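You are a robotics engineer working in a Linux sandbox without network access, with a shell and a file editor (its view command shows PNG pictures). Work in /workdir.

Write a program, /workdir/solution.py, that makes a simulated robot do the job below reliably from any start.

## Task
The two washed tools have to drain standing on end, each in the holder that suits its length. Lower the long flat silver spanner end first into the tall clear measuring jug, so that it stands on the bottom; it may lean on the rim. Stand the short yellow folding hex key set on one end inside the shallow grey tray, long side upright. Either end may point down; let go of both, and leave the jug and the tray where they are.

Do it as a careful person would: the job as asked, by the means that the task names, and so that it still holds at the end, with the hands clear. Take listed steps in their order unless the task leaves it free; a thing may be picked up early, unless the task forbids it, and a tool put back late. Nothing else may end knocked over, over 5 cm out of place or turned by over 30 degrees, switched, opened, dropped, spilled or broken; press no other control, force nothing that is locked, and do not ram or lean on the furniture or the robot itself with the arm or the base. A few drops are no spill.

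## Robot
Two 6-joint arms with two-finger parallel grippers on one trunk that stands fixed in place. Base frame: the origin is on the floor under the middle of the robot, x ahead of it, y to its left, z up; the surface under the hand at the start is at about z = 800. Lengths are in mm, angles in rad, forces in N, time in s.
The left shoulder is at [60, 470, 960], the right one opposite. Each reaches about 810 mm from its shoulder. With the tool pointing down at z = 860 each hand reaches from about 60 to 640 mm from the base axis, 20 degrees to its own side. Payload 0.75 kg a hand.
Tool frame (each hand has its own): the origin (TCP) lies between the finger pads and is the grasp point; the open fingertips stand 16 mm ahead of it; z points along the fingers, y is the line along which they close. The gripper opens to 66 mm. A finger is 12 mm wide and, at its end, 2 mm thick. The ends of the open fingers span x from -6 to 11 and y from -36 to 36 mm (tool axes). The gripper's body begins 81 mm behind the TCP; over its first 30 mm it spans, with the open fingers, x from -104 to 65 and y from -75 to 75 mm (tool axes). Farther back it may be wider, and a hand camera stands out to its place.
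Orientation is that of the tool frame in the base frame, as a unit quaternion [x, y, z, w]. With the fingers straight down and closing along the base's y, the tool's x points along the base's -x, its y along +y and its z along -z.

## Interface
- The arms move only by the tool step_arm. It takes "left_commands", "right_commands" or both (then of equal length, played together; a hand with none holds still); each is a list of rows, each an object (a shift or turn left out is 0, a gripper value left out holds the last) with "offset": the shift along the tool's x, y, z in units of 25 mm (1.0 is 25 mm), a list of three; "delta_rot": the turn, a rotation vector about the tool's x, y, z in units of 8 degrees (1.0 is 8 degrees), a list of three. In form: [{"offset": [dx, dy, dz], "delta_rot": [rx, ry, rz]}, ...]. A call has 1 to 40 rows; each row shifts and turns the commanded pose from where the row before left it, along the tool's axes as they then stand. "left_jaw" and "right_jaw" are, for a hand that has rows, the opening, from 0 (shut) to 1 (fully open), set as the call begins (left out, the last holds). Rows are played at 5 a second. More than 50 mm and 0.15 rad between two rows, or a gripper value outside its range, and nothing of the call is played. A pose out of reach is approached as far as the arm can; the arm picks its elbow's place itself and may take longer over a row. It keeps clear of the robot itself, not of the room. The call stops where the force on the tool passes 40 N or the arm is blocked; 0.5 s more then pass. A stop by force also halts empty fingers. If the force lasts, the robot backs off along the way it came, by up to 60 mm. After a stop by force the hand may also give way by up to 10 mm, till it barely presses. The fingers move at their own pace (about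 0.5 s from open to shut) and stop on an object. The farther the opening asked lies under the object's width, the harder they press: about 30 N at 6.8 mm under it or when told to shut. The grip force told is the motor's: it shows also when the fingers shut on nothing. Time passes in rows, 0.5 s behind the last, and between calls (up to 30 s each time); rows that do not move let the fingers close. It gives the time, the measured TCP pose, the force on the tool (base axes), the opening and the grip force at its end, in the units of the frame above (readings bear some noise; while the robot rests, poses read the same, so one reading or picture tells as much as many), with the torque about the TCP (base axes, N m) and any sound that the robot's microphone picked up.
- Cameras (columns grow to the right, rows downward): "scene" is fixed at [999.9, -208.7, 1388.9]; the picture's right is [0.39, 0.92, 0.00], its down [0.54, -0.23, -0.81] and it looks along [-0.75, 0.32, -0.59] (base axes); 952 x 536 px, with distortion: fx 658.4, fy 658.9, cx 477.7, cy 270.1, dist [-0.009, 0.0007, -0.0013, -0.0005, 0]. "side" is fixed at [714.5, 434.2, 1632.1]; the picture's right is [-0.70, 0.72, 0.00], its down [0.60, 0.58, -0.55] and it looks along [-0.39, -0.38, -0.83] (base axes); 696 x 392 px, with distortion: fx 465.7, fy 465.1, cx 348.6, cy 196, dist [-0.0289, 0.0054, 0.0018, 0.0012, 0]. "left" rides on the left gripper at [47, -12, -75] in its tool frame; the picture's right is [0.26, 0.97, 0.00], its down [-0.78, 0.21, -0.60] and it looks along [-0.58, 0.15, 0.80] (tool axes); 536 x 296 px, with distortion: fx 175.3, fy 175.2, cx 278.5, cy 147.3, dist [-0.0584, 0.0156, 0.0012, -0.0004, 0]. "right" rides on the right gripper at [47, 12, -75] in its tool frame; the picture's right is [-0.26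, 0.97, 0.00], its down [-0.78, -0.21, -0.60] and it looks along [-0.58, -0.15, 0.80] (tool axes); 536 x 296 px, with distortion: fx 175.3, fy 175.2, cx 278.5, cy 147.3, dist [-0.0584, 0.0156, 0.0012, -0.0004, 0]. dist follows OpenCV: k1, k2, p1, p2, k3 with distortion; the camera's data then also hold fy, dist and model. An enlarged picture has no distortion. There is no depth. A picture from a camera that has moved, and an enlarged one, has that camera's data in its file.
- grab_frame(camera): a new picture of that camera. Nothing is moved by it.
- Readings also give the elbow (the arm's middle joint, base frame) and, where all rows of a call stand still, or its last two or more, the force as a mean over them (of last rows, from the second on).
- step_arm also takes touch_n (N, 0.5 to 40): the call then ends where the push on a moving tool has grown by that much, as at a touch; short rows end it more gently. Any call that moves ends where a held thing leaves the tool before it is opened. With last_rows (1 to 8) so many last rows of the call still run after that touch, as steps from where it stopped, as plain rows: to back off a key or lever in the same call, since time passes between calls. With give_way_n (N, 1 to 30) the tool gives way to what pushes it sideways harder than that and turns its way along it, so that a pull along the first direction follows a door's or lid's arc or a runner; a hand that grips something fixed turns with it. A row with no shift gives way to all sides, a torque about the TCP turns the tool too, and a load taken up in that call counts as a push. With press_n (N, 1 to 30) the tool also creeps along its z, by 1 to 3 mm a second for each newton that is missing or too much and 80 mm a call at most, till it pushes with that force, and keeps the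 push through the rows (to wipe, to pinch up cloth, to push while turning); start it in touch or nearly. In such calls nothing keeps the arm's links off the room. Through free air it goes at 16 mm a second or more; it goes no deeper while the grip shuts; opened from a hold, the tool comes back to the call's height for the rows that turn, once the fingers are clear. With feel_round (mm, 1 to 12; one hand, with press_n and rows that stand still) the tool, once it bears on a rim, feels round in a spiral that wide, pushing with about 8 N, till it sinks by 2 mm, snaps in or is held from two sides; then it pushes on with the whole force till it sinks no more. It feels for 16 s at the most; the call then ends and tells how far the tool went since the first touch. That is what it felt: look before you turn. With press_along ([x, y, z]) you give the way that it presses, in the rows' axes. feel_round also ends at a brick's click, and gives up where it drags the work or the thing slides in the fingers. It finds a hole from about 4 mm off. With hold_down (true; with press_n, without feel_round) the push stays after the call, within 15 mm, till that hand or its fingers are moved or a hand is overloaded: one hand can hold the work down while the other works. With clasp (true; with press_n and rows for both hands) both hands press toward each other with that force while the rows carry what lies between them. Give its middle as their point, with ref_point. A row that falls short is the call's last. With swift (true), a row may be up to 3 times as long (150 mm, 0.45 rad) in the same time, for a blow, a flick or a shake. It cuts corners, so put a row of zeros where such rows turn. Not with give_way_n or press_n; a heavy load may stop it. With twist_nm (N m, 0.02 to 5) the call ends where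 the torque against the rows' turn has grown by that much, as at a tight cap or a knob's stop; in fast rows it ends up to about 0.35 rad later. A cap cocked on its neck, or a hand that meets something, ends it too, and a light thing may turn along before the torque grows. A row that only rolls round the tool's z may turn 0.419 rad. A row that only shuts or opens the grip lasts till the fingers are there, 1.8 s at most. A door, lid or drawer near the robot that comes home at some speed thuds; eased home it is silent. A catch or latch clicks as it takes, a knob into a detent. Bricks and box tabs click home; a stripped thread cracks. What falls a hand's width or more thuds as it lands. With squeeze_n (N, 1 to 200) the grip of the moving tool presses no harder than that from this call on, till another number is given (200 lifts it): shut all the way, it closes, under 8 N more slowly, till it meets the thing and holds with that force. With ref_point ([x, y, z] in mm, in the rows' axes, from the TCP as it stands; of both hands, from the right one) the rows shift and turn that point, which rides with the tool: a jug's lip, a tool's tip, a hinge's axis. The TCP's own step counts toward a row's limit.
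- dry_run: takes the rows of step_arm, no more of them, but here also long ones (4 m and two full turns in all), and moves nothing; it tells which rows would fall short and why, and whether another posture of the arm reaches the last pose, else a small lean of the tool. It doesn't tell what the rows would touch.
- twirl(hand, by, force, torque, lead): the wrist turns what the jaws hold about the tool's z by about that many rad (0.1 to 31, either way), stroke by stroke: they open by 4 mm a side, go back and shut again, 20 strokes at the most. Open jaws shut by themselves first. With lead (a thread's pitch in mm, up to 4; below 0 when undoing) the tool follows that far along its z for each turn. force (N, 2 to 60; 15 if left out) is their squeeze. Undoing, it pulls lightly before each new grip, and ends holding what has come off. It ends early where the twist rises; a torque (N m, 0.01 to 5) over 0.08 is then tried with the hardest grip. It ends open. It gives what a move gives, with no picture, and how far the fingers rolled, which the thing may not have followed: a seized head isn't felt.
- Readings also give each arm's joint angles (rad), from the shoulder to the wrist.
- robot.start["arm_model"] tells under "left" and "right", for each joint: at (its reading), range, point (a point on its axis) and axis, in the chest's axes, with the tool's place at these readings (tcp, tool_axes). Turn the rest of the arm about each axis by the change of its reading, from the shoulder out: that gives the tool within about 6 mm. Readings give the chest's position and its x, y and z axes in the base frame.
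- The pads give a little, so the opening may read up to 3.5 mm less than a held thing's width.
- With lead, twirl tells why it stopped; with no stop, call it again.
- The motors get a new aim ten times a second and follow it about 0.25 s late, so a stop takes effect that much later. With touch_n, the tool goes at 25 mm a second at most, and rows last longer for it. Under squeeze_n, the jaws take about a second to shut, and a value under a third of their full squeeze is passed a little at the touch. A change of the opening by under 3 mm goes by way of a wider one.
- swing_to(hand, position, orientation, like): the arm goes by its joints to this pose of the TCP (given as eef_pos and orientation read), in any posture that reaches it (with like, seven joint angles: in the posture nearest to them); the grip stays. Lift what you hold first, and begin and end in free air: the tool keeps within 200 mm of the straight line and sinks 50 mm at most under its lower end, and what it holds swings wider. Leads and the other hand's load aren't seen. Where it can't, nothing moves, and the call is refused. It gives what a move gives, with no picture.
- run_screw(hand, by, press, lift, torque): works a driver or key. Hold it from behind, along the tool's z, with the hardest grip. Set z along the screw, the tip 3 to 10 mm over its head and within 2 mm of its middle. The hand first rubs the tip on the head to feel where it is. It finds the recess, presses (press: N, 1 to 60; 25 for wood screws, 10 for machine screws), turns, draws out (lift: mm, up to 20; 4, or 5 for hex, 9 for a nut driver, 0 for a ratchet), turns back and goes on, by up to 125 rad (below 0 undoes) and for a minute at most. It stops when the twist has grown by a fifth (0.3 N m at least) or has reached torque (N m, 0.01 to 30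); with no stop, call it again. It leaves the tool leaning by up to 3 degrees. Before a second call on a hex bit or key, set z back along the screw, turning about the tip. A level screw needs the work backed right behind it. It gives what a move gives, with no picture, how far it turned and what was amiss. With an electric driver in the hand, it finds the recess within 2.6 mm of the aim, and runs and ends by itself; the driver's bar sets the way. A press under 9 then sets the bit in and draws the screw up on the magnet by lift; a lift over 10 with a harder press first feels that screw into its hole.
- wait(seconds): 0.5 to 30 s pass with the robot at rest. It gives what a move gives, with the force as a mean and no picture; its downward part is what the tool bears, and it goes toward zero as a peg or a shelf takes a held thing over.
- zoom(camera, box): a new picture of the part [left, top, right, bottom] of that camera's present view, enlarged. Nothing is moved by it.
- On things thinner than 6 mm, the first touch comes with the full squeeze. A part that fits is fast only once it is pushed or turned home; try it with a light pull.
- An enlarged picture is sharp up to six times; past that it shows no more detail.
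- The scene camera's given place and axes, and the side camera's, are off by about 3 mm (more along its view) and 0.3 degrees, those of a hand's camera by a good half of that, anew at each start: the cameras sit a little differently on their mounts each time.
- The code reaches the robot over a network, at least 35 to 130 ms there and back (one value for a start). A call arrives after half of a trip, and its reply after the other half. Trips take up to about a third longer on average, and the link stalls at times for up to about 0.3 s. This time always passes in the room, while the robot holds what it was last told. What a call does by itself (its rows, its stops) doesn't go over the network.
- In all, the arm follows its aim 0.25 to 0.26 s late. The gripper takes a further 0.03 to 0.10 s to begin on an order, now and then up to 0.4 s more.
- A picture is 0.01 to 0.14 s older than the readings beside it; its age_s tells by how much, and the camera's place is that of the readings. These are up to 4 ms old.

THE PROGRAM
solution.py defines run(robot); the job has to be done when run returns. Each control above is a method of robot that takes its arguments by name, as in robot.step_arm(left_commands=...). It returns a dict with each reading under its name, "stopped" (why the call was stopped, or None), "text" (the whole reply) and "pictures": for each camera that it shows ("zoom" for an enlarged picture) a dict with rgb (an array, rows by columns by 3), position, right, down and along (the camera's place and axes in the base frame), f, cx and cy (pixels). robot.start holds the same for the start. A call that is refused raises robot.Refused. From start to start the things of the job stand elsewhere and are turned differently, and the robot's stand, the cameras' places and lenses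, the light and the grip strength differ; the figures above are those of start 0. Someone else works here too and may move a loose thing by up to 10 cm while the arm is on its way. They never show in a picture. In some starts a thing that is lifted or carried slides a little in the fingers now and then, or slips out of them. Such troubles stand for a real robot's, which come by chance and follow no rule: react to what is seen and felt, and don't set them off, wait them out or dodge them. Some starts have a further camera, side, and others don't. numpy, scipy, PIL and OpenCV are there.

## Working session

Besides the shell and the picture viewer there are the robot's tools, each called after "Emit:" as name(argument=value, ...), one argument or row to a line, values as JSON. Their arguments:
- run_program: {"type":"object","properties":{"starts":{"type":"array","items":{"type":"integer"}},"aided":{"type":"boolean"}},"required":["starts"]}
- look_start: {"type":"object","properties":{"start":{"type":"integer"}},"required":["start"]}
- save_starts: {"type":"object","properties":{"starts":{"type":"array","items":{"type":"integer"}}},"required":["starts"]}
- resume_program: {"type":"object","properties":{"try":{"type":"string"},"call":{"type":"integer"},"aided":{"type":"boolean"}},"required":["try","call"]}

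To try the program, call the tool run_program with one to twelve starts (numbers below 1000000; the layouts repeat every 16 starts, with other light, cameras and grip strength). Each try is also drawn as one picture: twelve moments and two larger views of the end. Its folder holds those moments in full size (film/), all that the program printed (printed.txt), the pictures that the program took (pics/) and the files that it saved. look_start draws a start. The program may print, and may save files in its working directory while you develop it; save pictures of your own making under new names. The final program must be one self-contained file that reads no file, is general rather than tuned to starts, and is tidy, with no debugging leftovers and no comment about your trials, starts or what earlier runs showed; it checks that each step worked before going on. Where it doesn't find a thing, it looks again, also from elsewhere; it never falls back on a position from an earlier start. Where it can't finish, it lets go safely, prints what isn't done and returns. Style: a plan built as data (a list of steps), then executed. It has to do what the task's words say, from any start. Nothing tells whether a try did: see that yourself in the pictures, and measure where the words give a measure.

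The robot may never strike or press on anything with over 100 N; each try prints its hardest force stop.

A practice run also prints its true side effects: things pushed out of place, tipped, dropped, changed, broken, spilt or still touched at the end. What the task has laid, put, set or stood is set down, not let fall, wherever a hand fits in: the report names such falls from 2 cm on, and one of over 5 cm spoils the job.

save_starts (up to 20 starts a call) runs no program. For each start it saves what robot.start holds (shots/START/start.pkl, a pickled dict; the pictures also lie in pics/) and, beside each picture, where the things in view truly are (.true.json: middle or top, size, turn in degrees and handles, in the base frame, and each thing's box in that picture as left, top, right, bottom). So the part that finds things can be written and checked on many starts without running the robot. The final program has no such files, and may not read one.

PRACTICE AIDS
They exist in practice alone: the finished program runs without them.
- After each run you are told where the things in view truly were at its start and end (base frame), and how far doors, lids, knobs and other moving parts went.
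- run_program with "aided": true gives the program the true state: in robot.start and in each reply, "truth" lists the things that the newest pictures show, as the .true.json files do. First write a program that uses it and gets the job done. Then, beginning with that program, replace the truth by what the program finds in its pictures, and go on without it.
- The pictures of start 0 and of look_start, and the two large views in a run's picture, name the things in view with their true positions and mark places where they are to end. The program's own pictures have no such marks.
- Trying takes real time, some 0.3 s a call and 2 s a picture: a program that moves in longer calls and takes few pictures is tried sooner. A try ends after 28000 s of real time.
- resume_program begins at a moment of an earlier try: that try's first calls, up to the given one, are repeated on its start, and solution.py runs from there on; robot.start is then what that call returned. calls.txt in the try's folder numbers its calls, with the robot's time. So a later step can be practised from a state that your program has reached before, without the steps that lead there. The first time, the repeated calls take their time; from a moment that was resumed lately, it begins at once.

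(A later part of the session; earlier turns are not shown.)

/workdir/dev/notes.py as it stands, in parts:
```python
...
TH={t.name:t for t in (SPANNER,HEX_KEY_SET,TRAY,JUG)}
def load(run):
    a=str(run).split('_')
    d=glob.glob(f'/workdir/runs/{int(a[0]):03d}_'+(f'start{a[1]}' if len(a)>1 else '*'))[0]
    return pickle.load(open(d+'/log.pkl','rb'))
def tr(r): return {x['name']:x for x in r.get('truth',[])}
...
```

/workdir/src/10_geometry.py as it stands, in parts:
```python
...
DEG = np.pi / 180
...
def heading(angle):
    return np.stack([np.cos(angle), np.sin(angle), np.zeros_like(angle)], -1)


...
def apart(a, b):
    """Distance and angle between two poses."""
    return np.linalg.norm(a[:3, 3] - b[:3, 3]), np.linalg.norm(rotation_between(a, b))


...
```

Emit:
run_program(
  starts=[6,5,7],
  aided=true,
)

```text
start 6: the program ran to its end; ended at 182 s after 119 calls; force stops 0; side effects: none; picture: runs/013_start6/film.png
truly, at the start (base frame, mm): spanner middle [494.0, -114.0, 805.0], turned 2.0 degrees; jug top [415.0, 43.0, 804.0], turned 156.0 degrees; hex key set middle [288.0, 297.0, 814.0], turned 78.0 degrees; clip tray top [553.0, 249.0, 804.0], turned -146.0 degrees; measuring jug middle [402.0, 49.0, 872.0], turned 156.0 degrees; hose clips tray middle [553.0, 249.0, 822.0], turned -146.0 degrees; loose bypass pump outlet elbow middle [553.0, 371.0, 851.0], turned to 0.0 degrees (shut 0.0, open -90.0); test front clamp lever middle [595.0, 100.0, 851.0], turned to 42.0 degrees (shut 0.0, open 42.0); test front clamp arm middle [637.0, 100.0, 845.0], turned to 80.0 degrees (shut 0.0, open 80.0); bypass pump middle [615.0, 455.0, 847.0], turned -90.0 degrees; loose bypass pump inlet elbow middle [677.0, 371.0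, 851.0], turned to 0.0 degrees (shut 0.0, open -90.0)
truly, at the end (base frame, mm): spanner middle [416.0, 63.0, 899.0], turned -94.0 degrees; jug top [415.0, 42.0, 804.0], turned 156.0 degrees; hex key set middle [554.0, 248.0, 856.0], turned -51.0 degrees; clip tray top [553.0, 249.0, 804.0], turned -146.0 degrees
truly, parts that move: loose bypass pump outlet elbow turns from 0 (shut) to -90 (open) degrees: 0 at the start, 0 to 0 on the way, 0 at the end; test front clamp lever turns from 0 (shut) to 42 (open) degrees: 42 at the start, 42 to 42 on the way, 42 at the end; test front clamp arm turns from 0 (shut) to 80 (open) degrees: 80 at the start, 80 to 80 on the way, 80 at the end; loose bypass pump inlet elbow turns from 0 (shut) to -90 (open) degrees: 0 at the start, 0 to 0 on the way, 0 at the end; loose switch pump outlet elbow turns from 0 (shut) to -90 (open) degrees: 0 at the start, 0 to 0 on the way, 0 at the end; loose switch pump inlet elbow turns from 0 (shut) to -90 (open) degrees: 0 at the start, 0 to 0 on the way, 0 at the end; test rear clamp arm turns from 0 (shut) to 80 (open) degrees: 80 at the start, 80 to 80 on the way, 80 at the end; test rear clamp lever turns from 0 (shut) to 42 (open) degrees: 42 at the start, 42 to 42 on the way, 42 at the end
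call 19 spanner, lift tool: the spanner has left the fingers
call 45 spanner, hover over holder: the jug seems to have been moved
call 77 hex key set, reach for tool: the hex key set seems to have been moved
Done: stand the spanner in the jug.
Done: stand the hex key set in the tray.

start 5: the program ran to its end; ended at 420 s after 357 calls; force stops 0; side effects: spanner is still touched; spanner was dropped, not set down; picture: runs/013_start5/film.png
truly, at the start (base frame, mm): spanner middle [338.0, -180.0, 805.0], turned 107.0 degrees; jug top [490.0, 160.0, 804.0], turned 61.0 degrees; hex key set middle [398.0, 349.0, 814.0], turned -95.0 degrees; clip tray top [331.0, 197.0, 804.0], turned 179.0 degrees; hose clips tray middle [331.0, 197.0, 822.0], turned 179.0 degrees; measuring jug middle [497.0, 173.0, 872.0], turned 61.0 degrees; loose bypass pump outlet elbow middle [553.0, 371.0, 851.0], turned to 0.0 degrees (shut 0.0, open -90.0); test front clamp lever middle [595.0, 100.0, 851.0], turned to 42.0 degrees (shut 0.0, open 42.0); test front clamp arm middle [637.0, 100.0, 845.0], turned to 80.0 degrees (shut 0.0, open 80.0); bypass pump middle [615.0, 455.0, 847.0], turned -90.0 degrees; loose bypass pump inlet elbow middle [677.0, 371.0, 851.0], turned to 0.0 degrees (shut 0.0, open -90.0)
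truly, at the end (base frame, mm): jug top [490.0, 160.0, 804.0], turned 61.0 degrees; hex key set middle [331.0, 218.0, 856.0], turned -83.0 degrees; clip tray top [331.0, 196.0, 804.0], turned 179.0 degrees; hose clips tray middle [331.0, 196.0, 822.0], turned 179.0 degrees
truly, parts that move: loose bypass pump outlet elbow turns from 0 (shut) to -90 (open) degrees: 0 at the start, 0 to 0 on the way, 0 at the end; test front clamp lever turns from 0 (shut) to 42 (open) degrees: 42 at the start, 42 to 42 on the way, 42 at the end; test front clamp arm turns from 0 (shut) to 80 (open) degrees: 80 at the start, 80 to 80 on the way, 80 at the end; loose bypass pump inlet elbow turns from 0 (shut) to -90 (open) degrees: 0 at the start, 0 to 0 on the way, 0 at the end; loose switch pump outlet elbow turns from 0 (shut) to -90 (open) degrees: 0 at the start, 0 to 0 on the way, 0 at the end; loose switch pump inlet elbow turns from 0 (shut) to -90 (open) degrees: 0 at the start, 0 to 0 on the way, 0 at the end; test rear clamp arm turns from 0 (shut) to 80 (open) degrees: 80 at the start, 80 to 80 on the way, 80 at the end; test rear clamp lever turns from 0 (shut) to 42 (open) degrees: 42 at the start, 42 to 42 on the way, 42 at the end
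call 21 spanner, carry to holder: stopped in row 15 (left hand): the held thing left the tool; the commanded pose is now the measured one
call 47 spanner, hover over holder: the jug seems to have been moved
call 53 spanner, carry to holder: stopped in row 8 (left hand): the held thing left the tool; the commanded pose is now the measured one
call 99 spanner, survey: the spanner was not found
call 144 spanner, survey: the spanner was not found
call 189 spanner, survey: the spanner was not found
call 234 spanner, survey: the spanner was not found
call 279 spanner, survey: the spanner was not found
call 303 hex key set, carry to holder: stopped in row 7 (left hand): the held thing left the tool; the commanded pose is now the measured one
call 331 hex key set, carry to holder: the tray seems to have been moved
NOT done: stand the spanner in the jug.
Done: stand the hex key set in the tray.

start 7: the program ran to its end; ended at 247 s after 168 calls; force stops 0; side effects: jug was pushed out of place; picture: runs/013_start7/film.png
truly, at the start (base frame, mm): spanner middle [326.0, -226.0, 805.0], turned 35.0 degrees; jug top [478.0, -19.0, 804.0], turned 156.0 degrees; hex key set middle [433.0, 368.0, 814.0], turned 165.0 degrees; clip tray top [525.0, 170.0, 804.0], turned 71.0 degrees; measuring jug middle [465.0, -13.0, 872.0], turned 156.0 degrees; test front clamp lever middle [595.0, 50.0, 851.0], turned to 42.0 degrees (shut 0.0, open 42.0); hose clips tray middle [525.0, 170.0, 822.0], turned 71.0 degrees; test front clamp arm middle [637.0, 50.0, 845.0], turned to 80.0 degrees (shut 0.0, open 80.0); loose bypass pump outlet elbow middle [553.0, 321.0, 851.0], turned to 0.0 degrees (shut 0.0, open -90.0); pressure switch pump middle [614.0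, -341.0, 847.0], turned -90.0 degrees; loose switch pump outlet elbow middle [553.0, -414.0, 851.0], turned to 0.0 degrees (shut 0.0, open -90.0); long brass hose barb middle [546.0, -443.0, 851.0], turned 90.0 degrees; red pump lead middle [689.0, -253.0, 806.0]; black pump lead middle [692.0, -247.0, 806.0]
truly, at the end (base frame, mm): spanner middle [428.0, 23.0, 899.0], turned -115.0 degrees; jug top [422.0, 2.0, 804.0], turned -166.0 degrees; hex key set middle [524.0, 168.0, 856.0], turned -110.0 degrees; clip tray top [525.0, 170.0, 804.0], turned 71.0 degrees
truly, parts that move: test front clamp lever turns from 0 (shut) to 42 (open) degrees: 42 at the start, 42 to 42 on the way, 42 at the end; test front clamp arm turns from 0 (shut) to 80 (open) degrees: 80 at the start, 80 to 80 on the way, 80 at the end; loose bypass pump outlet elbow turns from 0 (shut) to -90 (open) degrees: 0 at the start, 0 to 0 on the way, 0 at the end; loose switch pump outlet elbow turns from 0 (shut) to -90 (open) degrees: 0 at the start, 0 to 0 on the way, 0 at the end; loose switch pump inlet elbow turns from 0 (shut) to -90 (open) degrees: 0 at the start, 0 to 0 on the way, 0 at the end; test rear clamp arm turns from 0 (shut) to 80 (open) degrees: 80 at the start, 80 to 80 on the way, 80 at the end; test rear clamp lever turns from 0 (shut) to 42 (open) degrees: 42 at the start, 42 to 42 on the way, 42 at the end; loose bypass pump inlet elbow turns from 0 (shut) to -90 (open) degrees: 0 at the start, 0 to 0 on the way, 0 at the end
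call 25 spanner, hover over holder: the hand's camera does not show the jug where it was
call 35 spanner, hover over holder: the jug seems to have been moved
call 54 spanner, lower into holder: the hand's camera does not show the jug where it was
call 80 spanner, lower into holder: the hand's camera does not show the jug where it was
call 126 hex key set, carry to holder: stopped in row 8 (left hand): the held thing left the tool; the commanded pose is now the measured one
Done: stand the spanner in the jug.
Done: stand the hex key set in the tray.
```

```bash
cd /workdir; cat > dev/ev.py <<'EOF'
from notes import *
# event log: steps, setbacks, true places whenever they change
L=load(sys.argv[1]);a,b=(int(sys.argv[2]),int(sys.argv[3])) if len(sys.argv)>3 else (0,9999)
last={}
starts={}
for t in L['trace']: starts.setdefault(t['first']+1,[]).append(t)
notes={}
for i,n in enumerate(L['notes']): notes.setdefault(n['call'],[]).append((i,n))
for i,(n,k,r) in enumerate(L['log'],1):
    out=[]
    for t in starts.get(i,[]): out.append(f"== {t['step']} {t.get('costs','')} {t['hold'] and t['hold'][0]} {t.get('setback','')[:60]}")
    if n=='step_arm':
        s='left' if 'left_commands' in k else 'right'
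        out.append(f"{i} t{r['time']:.0f} {s[0]} {len(k[s+'_commands'])}r{' press' if 'press_n' in k else ''} {np.round(r[s+'_eef_pos']).astype(int)} F{np.round(r[s+'_force']).astype(int)} g{r[s+'_finger_gap']} {(r['stopped'] or '')[:50]}")
    ch=[]
    for name,x in tr(r).items():
        if name in('spanner','jug','hex key set','clip tray'):
            p=np.array([*(x.get('centre') or x['top']),x['yaw'],x.get('tilt',0)])
            if name in last and abs(p-last[name]).max()>2.5: ch.append(f"{name[:4]}{p.astype(int)}");last[name]=p
            last.setdefault(name,p)
    if ch: out.append(f"   {i} true "+' '.join(ch))
    for j,m in notes.get(i,[]):
        d=m['fitted'][:3,3]-m['guess'][:3,3]
        out.append(f"   {i} #{j} {m['camera'][:2]} {m['thing'][:4]} {m['support']:.2f}/{m['seen']:.2f} d{d.round(0).astype(int)} r{np.degrees(apart(m['guess'],m['fitted'])[1]):.0f}")
    if a<=i<=b and out: print('\n'.join(out))
EOF
python3 dev/ev.py 13_5 9 58
```

```text
== spa:choose_hold [1.5] left 
== spa:reach_for_tool  left 
9 t22 l 19r [301 -96 865] F[-8 16  2] g66.0 
   10 #4 le span 0.88/1.00 d[3 1 2] r3
== spa:straddle_tool  left 
11 t23 l 4r [ 327 -146  840] F[-10  25   2] g66.0 
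12 t24 l 1r [ 326 -148  839] F[-9 21  2] g46.1 
   13 #5 le span 0.88/0.85 d[-1 -2 -1] r0
14 t26 l 3r [ 324 -150  825] F[ 2 -5  6] g46.1 
15 t27 l 5r press [ 324 -151  820] F[ 0 -2 11] g45.9 
16 t29 l 5r press [ 324 -151  820] F[ 4 -6  9] g45.9 
   17 #6 le span 0.85/0.92 d[ 0 -3 -1] r0
== spa:grip_tool  left 
18 t30 l 1r [ 328 -150  820] F[ 4 -4  9] g19.4 
   18 true span[ 342 -179  805  105    1]
== spa:lift_tool  left 
19 t32 l 7r [ 320 -143  834] F[  0   1 -11] g19.2 
   19 true span[ 333 -171  819  106    1]
   20 #7 le span 0.94/0.55 d[4 1 3] r4
== spa:carry_to_holder  left stopped in row 15 (left hand): the held thing left the tool;
21 t37 l 28r [ 311  -87 1003] F[-9 20 -4] g0.0 stopped in row 15 (left hand): the held thing left
   21 true span[ 331 -128  805   81    1]
== spa:put_back  left 
== spa:back_off  left 
23 t39 l 1r [ 310  -88 1002] F[-9 22 -5] g36.0 
24 t41 l 6r [ 294  -72 1034] F[  7 -19   1] g36.0 
25 t42 l 1r [ 294  -71 1034] F[  9 -21   2] g66.0 
== spa:survey  left 
26 t46 l 16r [  57  221 1096] F[  1 -13   6] g66.0 
   29 #8 sc span 0.95/1.00 d[0 2 0] r0
   30 #9 sc jug 0.75/1.00 d[-1  1  0] r1
== spa:choose_hold [1.6] left 
== spa:reach_for_tool  left 
31 t56 l 22r [338 -37 859] F[-11  14   3] g66.0 
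   32 #10 le span 0.86/1.00 d[ 5  4 -7] r4
== spa:straddle_tool  left 
33 t58 l 4r [338 -94 836] F[-12  20   2] g66.0 
34 t59 l 1r [338 -94 836] F[-11  18   2] g46.1 
   35 #11 le span 0.84/0.86 d[-2 -3  2] r0
36 t61 l 4r [334 -96 820] F[ 3 -4  6] g46.1 
37 t62 l 5r press [334 -96 816] F[-2  7 12] g46.2 
38 t64 l 5r press [334 -96 816] F[-2  6 10] g46.4 
   39 #12 le span 0.79/0.93 d[-1 -2 -1] r0
== spa:grip_tool  left 
40 t65 l 1r [332 -97 816] F[-3  6  8] g19.4 
== spa:lift_tool  left 
41 t68 l 7r [329 -88 835] F[  0   0 -11] g19.4 
   41 true span[ 325 -119  821   80    4]
   42 #13 le span 0.85/0.61 d[ 0  0 -4] r2
== spa:carry_to_holder  left 
43 t74 l 25r [ 330   30 1149] F[ 10 -21   7] g19.2 
   43 true span[ 339   34 1103  -21   79]
44 t75 l 1r [ 330   32 1147] F[ 1 -7  4] g19.2 
   44 true span[ 339   36 1101  -24   79]
   45 #14 le span 0.82/0.64 d[ 9 -2  1] r9
   45 #15 le jug 0.82/1.00 d[  9 -11   5] r4
== spa:hover_over_holder  left the jug seems to have been moved
46 t80 l 18r [ 497  167 1131] F[-16  12 -14] g19.0 
   46 true span[ 504  167 1088   -7   75]
   47 #16 le span 0.77/0.64 d[ 3 -1  1] r2
   47 #17 le jug 0.51/0.27 d[-9  0 -1] r1
== spa:find_holder  left 
   51 #18 sc jug 0.70/0.95 d[-1  0  0] r10
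== spa:carry_to_holder  left stopped in row 8 (left hand): the held thing left the tool; 
52 t93 l 40r [ 363  173 1126] F[ 13 -12   5] g19.0 
   52 true span[ 379  165 1092 -169   57]
53 t95 l 11r [ 340  180 1130] F[ -9   7 -10] g0.0 stopped in row 8 (left hand): the held thing left 
   53 true span[234  30 617  73 131]
   54 true span[  82 -129  141  -59   56]
== spa:put_back  left 
== spa:back_off  left 
55 t98 l 1r [ 340  179 1131] F[-4  4 -3] g36.0 
56 t99 l 1r [ 340  179 1131] F[-4  4 -3] g66.0 
== spa:survey  left the spanner was not found
57 t105 l 29r [  61  215 1085] F[  1 -12   6] g66.0 
```

```bash
cd /workdir; python3 dev/ev.py 13_7 20 60 | grep -v "== spa:\(put_back\|back_off\)"
```

```text
   20 #7 ri span 0.97/0.64 d[0 3 0] r1
== spa:carry_to_holder  right 
21 t36 r 29r [ 254 -253 1132] F[ 8  5 -2] g17.4 
   21 true span[ 254 -247 1076  -79   77]
22 t36 r 1r [ 251 -250 1131] F[-2 -3 -7] g17.4 
   22 true span[ 251 -245 1074  -81   77]
   23 #8 ri span 0.77/0.62 d[-1  6 -5] r7
   23 #9 ri jug 0.72/1.00 d[-1 11 26] r5
== spa:hover_over_holder  right the hand's camera does not show the jug where it was
24 t43 r 29r [ 497  -10 1151] F[-23 -17 -13] g17.4 
   24 true span[ 497   -2 1096  -87   74]
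   25 #10 ri span 0.90/0.50 d[ 2 -2 -1] r2
   25 #11 ri jug 0.38/0.32 d[-12   9   1] r2
== spa:find_holder  right 
   29 #12 sc jug 0.74/0.98 d[-1  2  0] r3
== spa:carry_to_holder  right 
30 t51 r 14r [ 276 -204 1130] F[12  5  4] g17.4 
   30 true span[ 276 -203 1072  -86   72]
31 t51 r 1r [ 275 -205 1134] F[11  1  1] g17.4 
   31 true span[ 276 -204 1076  -85   72]
   32 #13 ri span 0.92/0.49 d[ 1  2 -4] r3
   32 #14 ri jug 0.78/1.00 d[-10  12  18] r4
== spa:hover_over_holder  right the jug seems to have been moved
33 t57 r 25r [ 491  -10 1153] F[-23 -17 -15] g17.2 
   33 true span[ 490   -2 1090  -96   75]
34 t58 r 1r [ 493   -4 1142] F[-4 -4 -1] g17.2 
   34 true span[ 491    4 1079  -98   75]
   35 #15 ri span 0.93/0.58 d[-1  0 -5] r1
   35 #16 ri jug 0.59/0.26 d[-7  5  1] r1
== spa:find_holder  right 
   39 #17 sc jug 0.72/0.98 d[-1  1  0] r2
== spa:carry_to_holder  right 
40 t66 r 14r [ 279 -179 1138] F[12  7  6] g17.2 
   40 true span[ 281 -181 1076  -87   70]
41 t67 r 1r [ 281 -180 1139] F[ 3  2 -9] g17.2 
   42 #18 ri span 0.89/0.53 d[ 1 -4  0] r2
   42 #19 ri jug 0.80/1.00 d[-15  14  14] r5
== spa:hover_over_holder  right 
43 t72 r 21r [ 479  -47 1160] F[-18  -9  -8] g17.2 
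   43 true span[ 473  -20 1097   81   91]
44 t73 r 2r [ 483  -44 1150] F[-3  0  2] g17.2 
   44 true span[ 476  -17 1087  101   92]
   45 #20 ri span 0.91/0.57 d[-1  3  1] r2
   45 #21 ri jug 0.54/0.44 d[ 1  0 -1] r0
   46 #22 sc jug 0.73/0.97 d[0 0 0] r0
== spa:lower_into_holder  right the hand's camera does not show the jug where it was
47 t77 r 13r [ 485    4 1010] F[-18 -14  -4] g17.2 
   47 true span[477  10 946 -99  74]
   48 #23 ri span 0.95/0.58 d[0 1 0] r0
49 t78 r 2r [484   8 994] F[2 1 5] g17.2 
   49 true span[476  16 930 -96  74]
   50 #24 ri span 0.96/0.58 d[ 0  0 -1] r0
51 t80 r 5r press [483   8 984] F[3 0 5] g17.2 
   51 true span[475  16 920 -95  74]
52 t81 r 5r press [484  10 976] F[7 4 7] g17.2 
   52 true span[474  18 913 -95  74]
53 t83 r 5r press [484  10 976] F[6 4 6] g17.2 
   54 #25 ri span 0.96/0.57 d[ 0 -1  0] r2
   54 #26 ri jug 0.14/0.25 d[0 0 0] r0
== spa:find_holder  right 
   58 #27 sc jug 0.66/0.77 d[-3  3  0] r3
   59 #28 sc jug 0.38/0.77 d[ 1 -1  0] r3
   60 #29 sc jug 0.25/0.85 d[-2 -1  0] r7
```

```bash
cd /workdir; python3 dev/ev.py 13_7 61 104 | grep -v "== spa:\(put_back\|back_off\)" | cut -c1-110; python3 dev/notes.py 13_7 9,11,16,21,23,24,26,27,28,29,22,8 480
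```

```text
   61 #30 si jug 0.24/0.88 d[2 1 0] r3
   62 #31 si jug 0.23/1.00 d[6 0 0] r8
   63 #32 si jug 0.16/1.00 d[-8  1  0] r0
64 t98 r 38r [  57 -216 1083] F[ 1 13  3] g17.2 
   64 true span[  68 -174 1044   90   29] jug[ 422    2  804 -166    0]
   67 #33 sc jug 0.78/1.00 d[-1  0  0] r6
== spa:carry_to_holder  right 
68 t108 r 32r [ 242 -192 1142] F[11  7  6] g17.2 
   68 true span[ 244 -192 1077  -81   74]
69 t108 r 1r [ 239 -190 1145] F[11  6  6] g17.2 
   69 true span[ 241 -189 1080  -79   74]
   70 #34 ri span 0.78/0.77 d[-3  9 -3] r8
   70 #35 ri jug 0.79/1.00 d[-14  15  16] r4
== spa:hover_over_holder  right 
71 t114 r 24r [ 432   17 1157] F[-18 -16 -14] g17.2 
   71 true span[ 433   18 1093  -85   70]
72 t115 r 1r [ 433   20 1151] F[-15 -14 -10] g17.2 
   72 true span[ 434   21 1087  -86   70]
   73 #36 ri span 0.83/0.70 d[ 2 -6 -3] r4
   74 #37 sc jug 0.77/0.98 d[0 0 0] r1
== spa:lower_into_holder  right the hand's camera does not show the jug where it was
75 t118 r 11r [ 425   31 1001] F[19 17 -1] g17.2 
   75 true span[417  34 936 -91  72]
76 t119 r 2r [ 423   29 1021] F[20 18  0] g17.2 
   76 true span[417  34 955 -86  73]
   77 #38 ri span 0.88/0.70 d[ 0  1 -2] r1
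78 t120 r 2r [ 422   28 1008] F[16 15  0] g17.2 
   78 true span[415  35 942 -86  75]
79 t121 r 1r [ 423   27 1006] F[ 7  8 -3] g17.2 
   80 #39 ri span 0.89/0.69 d[ 0  1 -1] r1
   80 #40 ri jug 0.38/0.21 d[ 5 -5  0] r1
== spa:find_holder  right 
   84 #41 sc jug 0.73/0.84 d[-1 -1  0] r1
== spa:carry_to_holder  right 
85 t132 r 30r [ 212 -151 1156] F[ 8 10  7] g17.2 
   85 true span[ 219 -150 1096  -84   74]
86 t133 r 1r [ 212 -151 1156] F[ 0  4 -4] g17.2 
   87 #42 ri span 0.82/0.74 d[-1  5  5] r7
   87 #43 ri jug 0.74/1.00 d[-26  10   5] r4
== spa:hover_over_holder  right 
88 t138 r 23r [ 423   19 1149] F[-20 -19 -16] g17.2 
   88 true span[ 424   18 1086  -93   69]
89 t139 r 1r [ 428   20 1141] F[-22 -21 -18] g17.2 
   89 true span[ 428   18 1078  -94   68]
   90 #44 ri span 0.82/0.73 d[ 2 -3  3] r0
   91 #45 sc jug 0.77/0.98 d[-1 -1  0] r6
== spa:lower_into_holder  right 
92 t143 r 12r [418  26 987] F[15 15  0] g17.2 
   92 true span[413  27 922 -94  70]
93 t144 r 2r [ 416   27 1000] F[17 17 -2] g17.2 
   93 true span[412  29 934 -90  71]
94 t144 r 1r [ 415   27 1004] F[ 5  5 -8] g17.2 
   94 true span[412  28 939 -91  71]
   95 #46 ri span 0.82/0.65 d[ 1  1 -2] r2
96 t146 r 2r [ 414   27 1004] F[-7 -9 -7] g17.2 
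97 t147 r 2r [414  29 995] F[-13 -16  -4] g17.2 
   97 true span[410  29 930 -91  70]
98 t147 r 1r [414  30 989] F[-4 -5  3] g17.2 
   98 true span[409  30 924 -93  70]
   99 #47 ri span 0.81/0.64 d[0 0 0] r0
   99 #48 ri jug 0.70/0.26 d[17 -7  1] r1
100 t149 r 5r press [415  32 979] F[2 2 6] g17.2 
   100 true span[410  32 913 -92  70]
101 t151 r 5r press [416  33 976] F[5 5 8] g17.2 
102 t152 r 5r press [416  34 976] F[-3 -4  4] g17.2 
   103 #49 ri span 0.90/0.65 d[ 0 -3 -1] r3
   103 #50 ri jug 0.70/0.26 d[ 2 -1  0] r0
== spa:let_go  right 
104 t154 r 1r [416  32 974] F[-2 -3  2] g36.1 
   104 true span[ 428   23  899 -115   56]
```

View /workdir/pics/a.png

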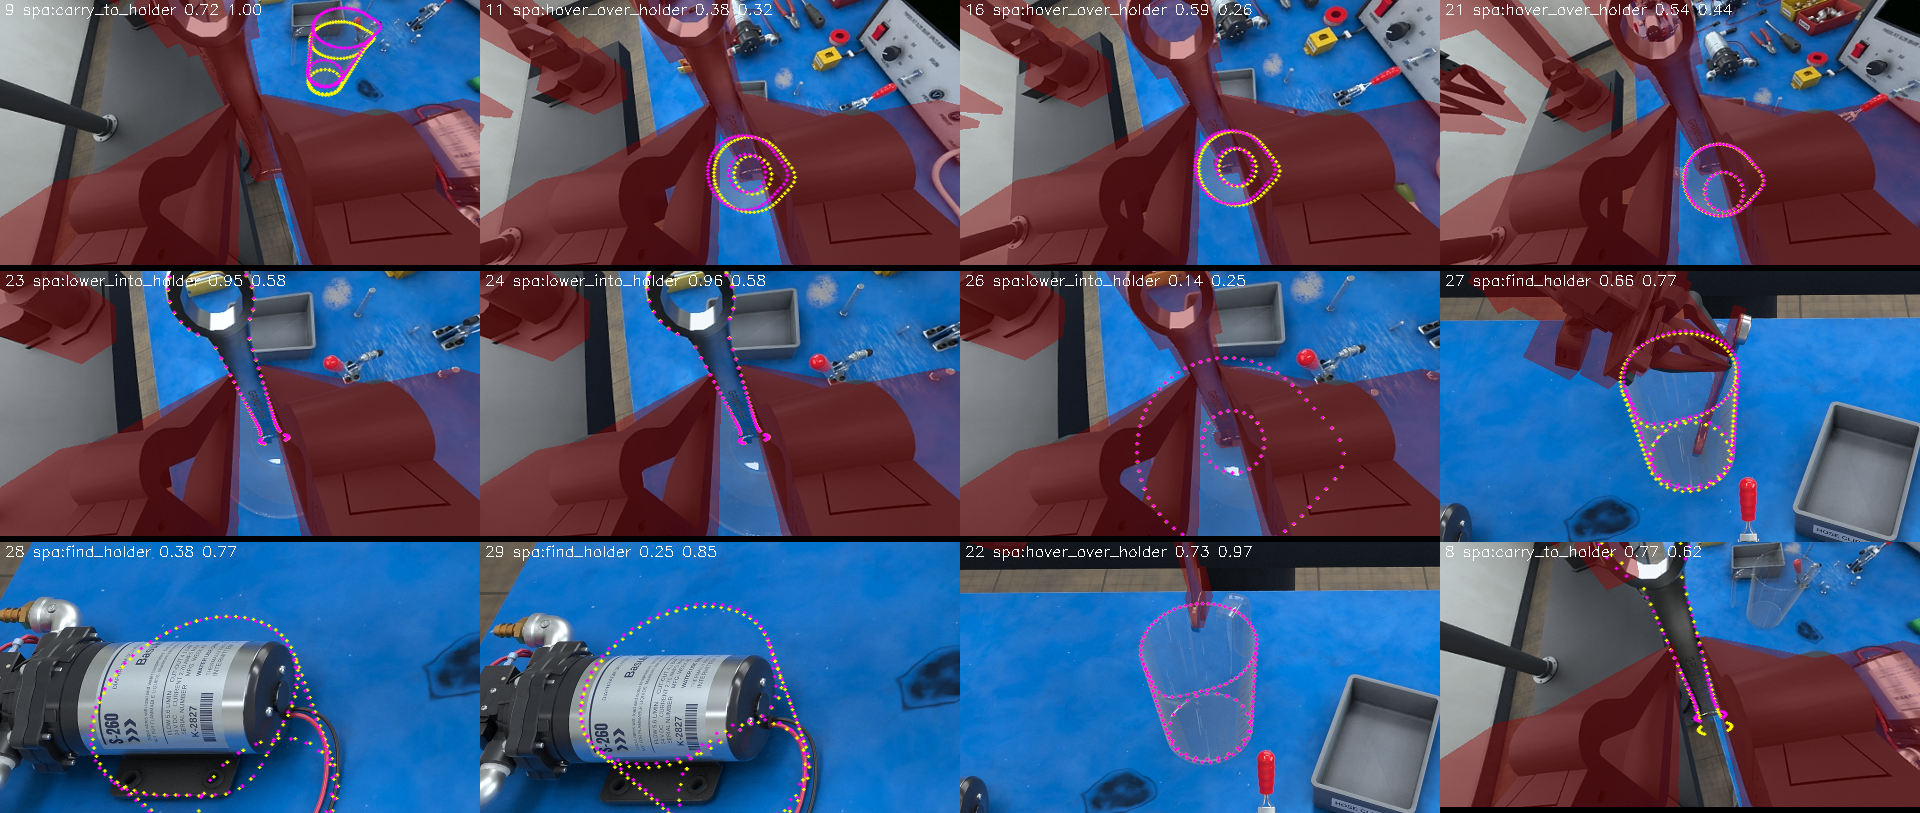

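```bash
cd /workdir; python3 dev/ev.py 13_7 120 130 | cut -c1-110;  python3 dev/ev.py 13_5 299 304 | cut -c1-110; python3 dev/ev.py 13_5 328 334 | cut -c1-110; python3 dev/ev.py 13_6 74 78 | cut -c1-110
cat > dev/t12.py <<'EOF'
from notes import *
# true minus read foot position of the held tool, near the holder
for run in sys.argv[1:]:
    L=load(run)
    for i,n in enumerate(L['notes']):
        if n['thing'] in('spanner','hex key set') and n['camera'] in('left','right') and n['tag'].split(':')[1] in('hover_over_holder','lower_into_holder'):
            t=tr(L['log'][n['call']-1][2]).get(n['thing'])
            if not t: continue
            F=n['fitted'];h=TH[n['thing']].half[0];s=np.sign(F[2,0])
            ax=heading(np.array(t['yaw']*DEG))*np.cos(t['tilt']*DEG)+Z*np.sin(t['tilt']*DEG)
            opts=[ax,ax*(-1,-1,1)];ax=max(opts,key=lambda a:a@(s*F[:3,0]))
            print(run,i,n['tag'][:9],n['camera'][0],'centre',(np.array(t['centre'])-F[:3,3]).round(0),'foot',(np.array(t['centre'])-h*ax-F[:3,3]+h*s*F[:3,0]).round(0))
EOF
python3 dev/t12.py 13_5 13_6 13_7 | awk 'NR%2==1'
```

```text
   120 #58 le hex  0.95/1.00 d[ 2 -1  0] r0
121 t180 l 6r [412 373 832] F[1 0 6] g60.1 
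   122 #59 le hex  0.84/1.00 d[ 1  1 -2] r1
== hex:grip_tool  left 
123 t181 l 1r [412 374 832] F[-5  1  3] g35.6 
== hex:lift_tool  left 
124 t183 l 7r [405 375 876] F[ -1  -1 -12] g35.6 
   124 true hex [426 369 857 166   1]
   125 #60 le hex  0.93/0.81 d[ 0 -2  1] r2
== hex:carry_to_holder  left stopped in row 8 (left hand): the held thing left the tool; 
126 t186 l 27r [384 363 922] F[-9  5  1] g0.0 stopped in row 8 (left hand): the held thing left 
   126 true hex [373 323 814 172 180]
== hex:put_back  left 
== hex:back_off  left 
128 t188 l 1r [385 364 923] F[-9  2  0] g65.8 
129 t190 l 5r [368 373 970] F[ 1 -1 -9] g65.8 
130 t191 l 1r [368 373 971] F[  2   0 -10] g65.8 
   299 #184 le hex  0.75/1.00 d[ 1 -3 -1] r0
== hex:grip_tool  left 
300 t343 l 1r [394 379 831] F[-5  1  5] g35.5 
== hex:lift_tool  left 
301 t345 l 7r [387 380 875] F[ -1   1 -13] g35.5 
   301 true hex [389 348 858 -95   3]
   302 #185 le hex  0.71/0.87 d[0 0 0] r0
== hex:carry_to_holder  left stopped in row 7 (left hand): the held thing left the tool; 
303 t348 l 28r [384 377 934] F[7 1 5] g0.0 stopped in row 7 (left hand): the held thing left 
   303 true hex [410 390 814 -73   0]
   328 #197 le hex  0.77/0.82 d[2 0 0] r2
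== hex:carry_to_holder  left the tray seems to have been moved
329 t388 l 25r [344 382 978] F[-15  -1  -2] g35.4 
   329 true hex [338 366 956 -78  95]
330 t389 l 1r [343 382 970] F[1 1 3] g35.4 
   330 true hex [338 366 950 -89  96]
   331 #198 le hex  0.70/0.75 d[-1 -2  2] r4
   331 #199 le tray 0.81/0.60 d[ -4  20 -30] r6
== hex:find_holder  left 
   74 #31 sc hex  0.80/1.00 d[-1  2  0] r0
   75 #32 sc tray 0.96/1.00 d[1 0 0] r0
== hex:choose_hold [1.1] left 
== hex:reach_for_tool  left the hex key set seems to have been moved
76 t119 l 16r [306 377 866] F[2 0 7] g65.9 
   76 true hex [305 239 814  72   0]
   77 true hex [307 232 814  71   0]
   77 #33 le hex  0.80/1.00 d[ 10 -38  -2] r6
   78 true hex [309 226 814  71   0]
13_5 16 spa:hover l centre [-5.  5.  0.] foot [-11.  10.   2.]
13_5 207 hex:lower l centre [ 6. -3.  9.] foot [ 7. -8.  9.]
13_5 211 hex:lower l centre [ 7. -4.  9.] foot [ 8. -7.  9.]
13_6 20 spa:hover r centre [  2. -12.  10.] foot [ 1. -8. 10.]
13_6 25 spa:lower r centre [ 0. -7.  4.] foot [-3. -6.  4.]
13_6 42 hex:hover l centre [5. 3. 5.] foot [7. 3. 5.]
13_6 47 hex:lower l centre [6. 4. 4.] foot [7. 4. 4.]
13_7 10 spa:hover r centre [  1.   4. -12.] foot [  8.  -3. -10.]
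13_7 20 spa:hover r centre [ -5.   8. -14.] foot [  1.   1. -15.]
13_7 24 spa:lower r centre [ -4.   4. -11.] foot [  4.  -3. -10.]
13_7 36 spa:hover r centre [ 5.  1. -5.] foot [12. -3. -3.]
13_7 39 spa:lower r centre [-2. -1. -4.] foot [ 6. -4. -3.]
13_7 46 spa:lower r centre [-0. -2. -8.] foot [ 10. -15.  -5.]
13_7 49 spa:lower r centre [-2. -1. -7.] foot [ 8. -9. -5.]
13_7 72 hex:lower l centre [-2. -2. -4.] foot [-0. -1. -4.]
13_7 76 hex:lower l centre [-3. -2. -4.] foot [-1. -0. -4.]
```

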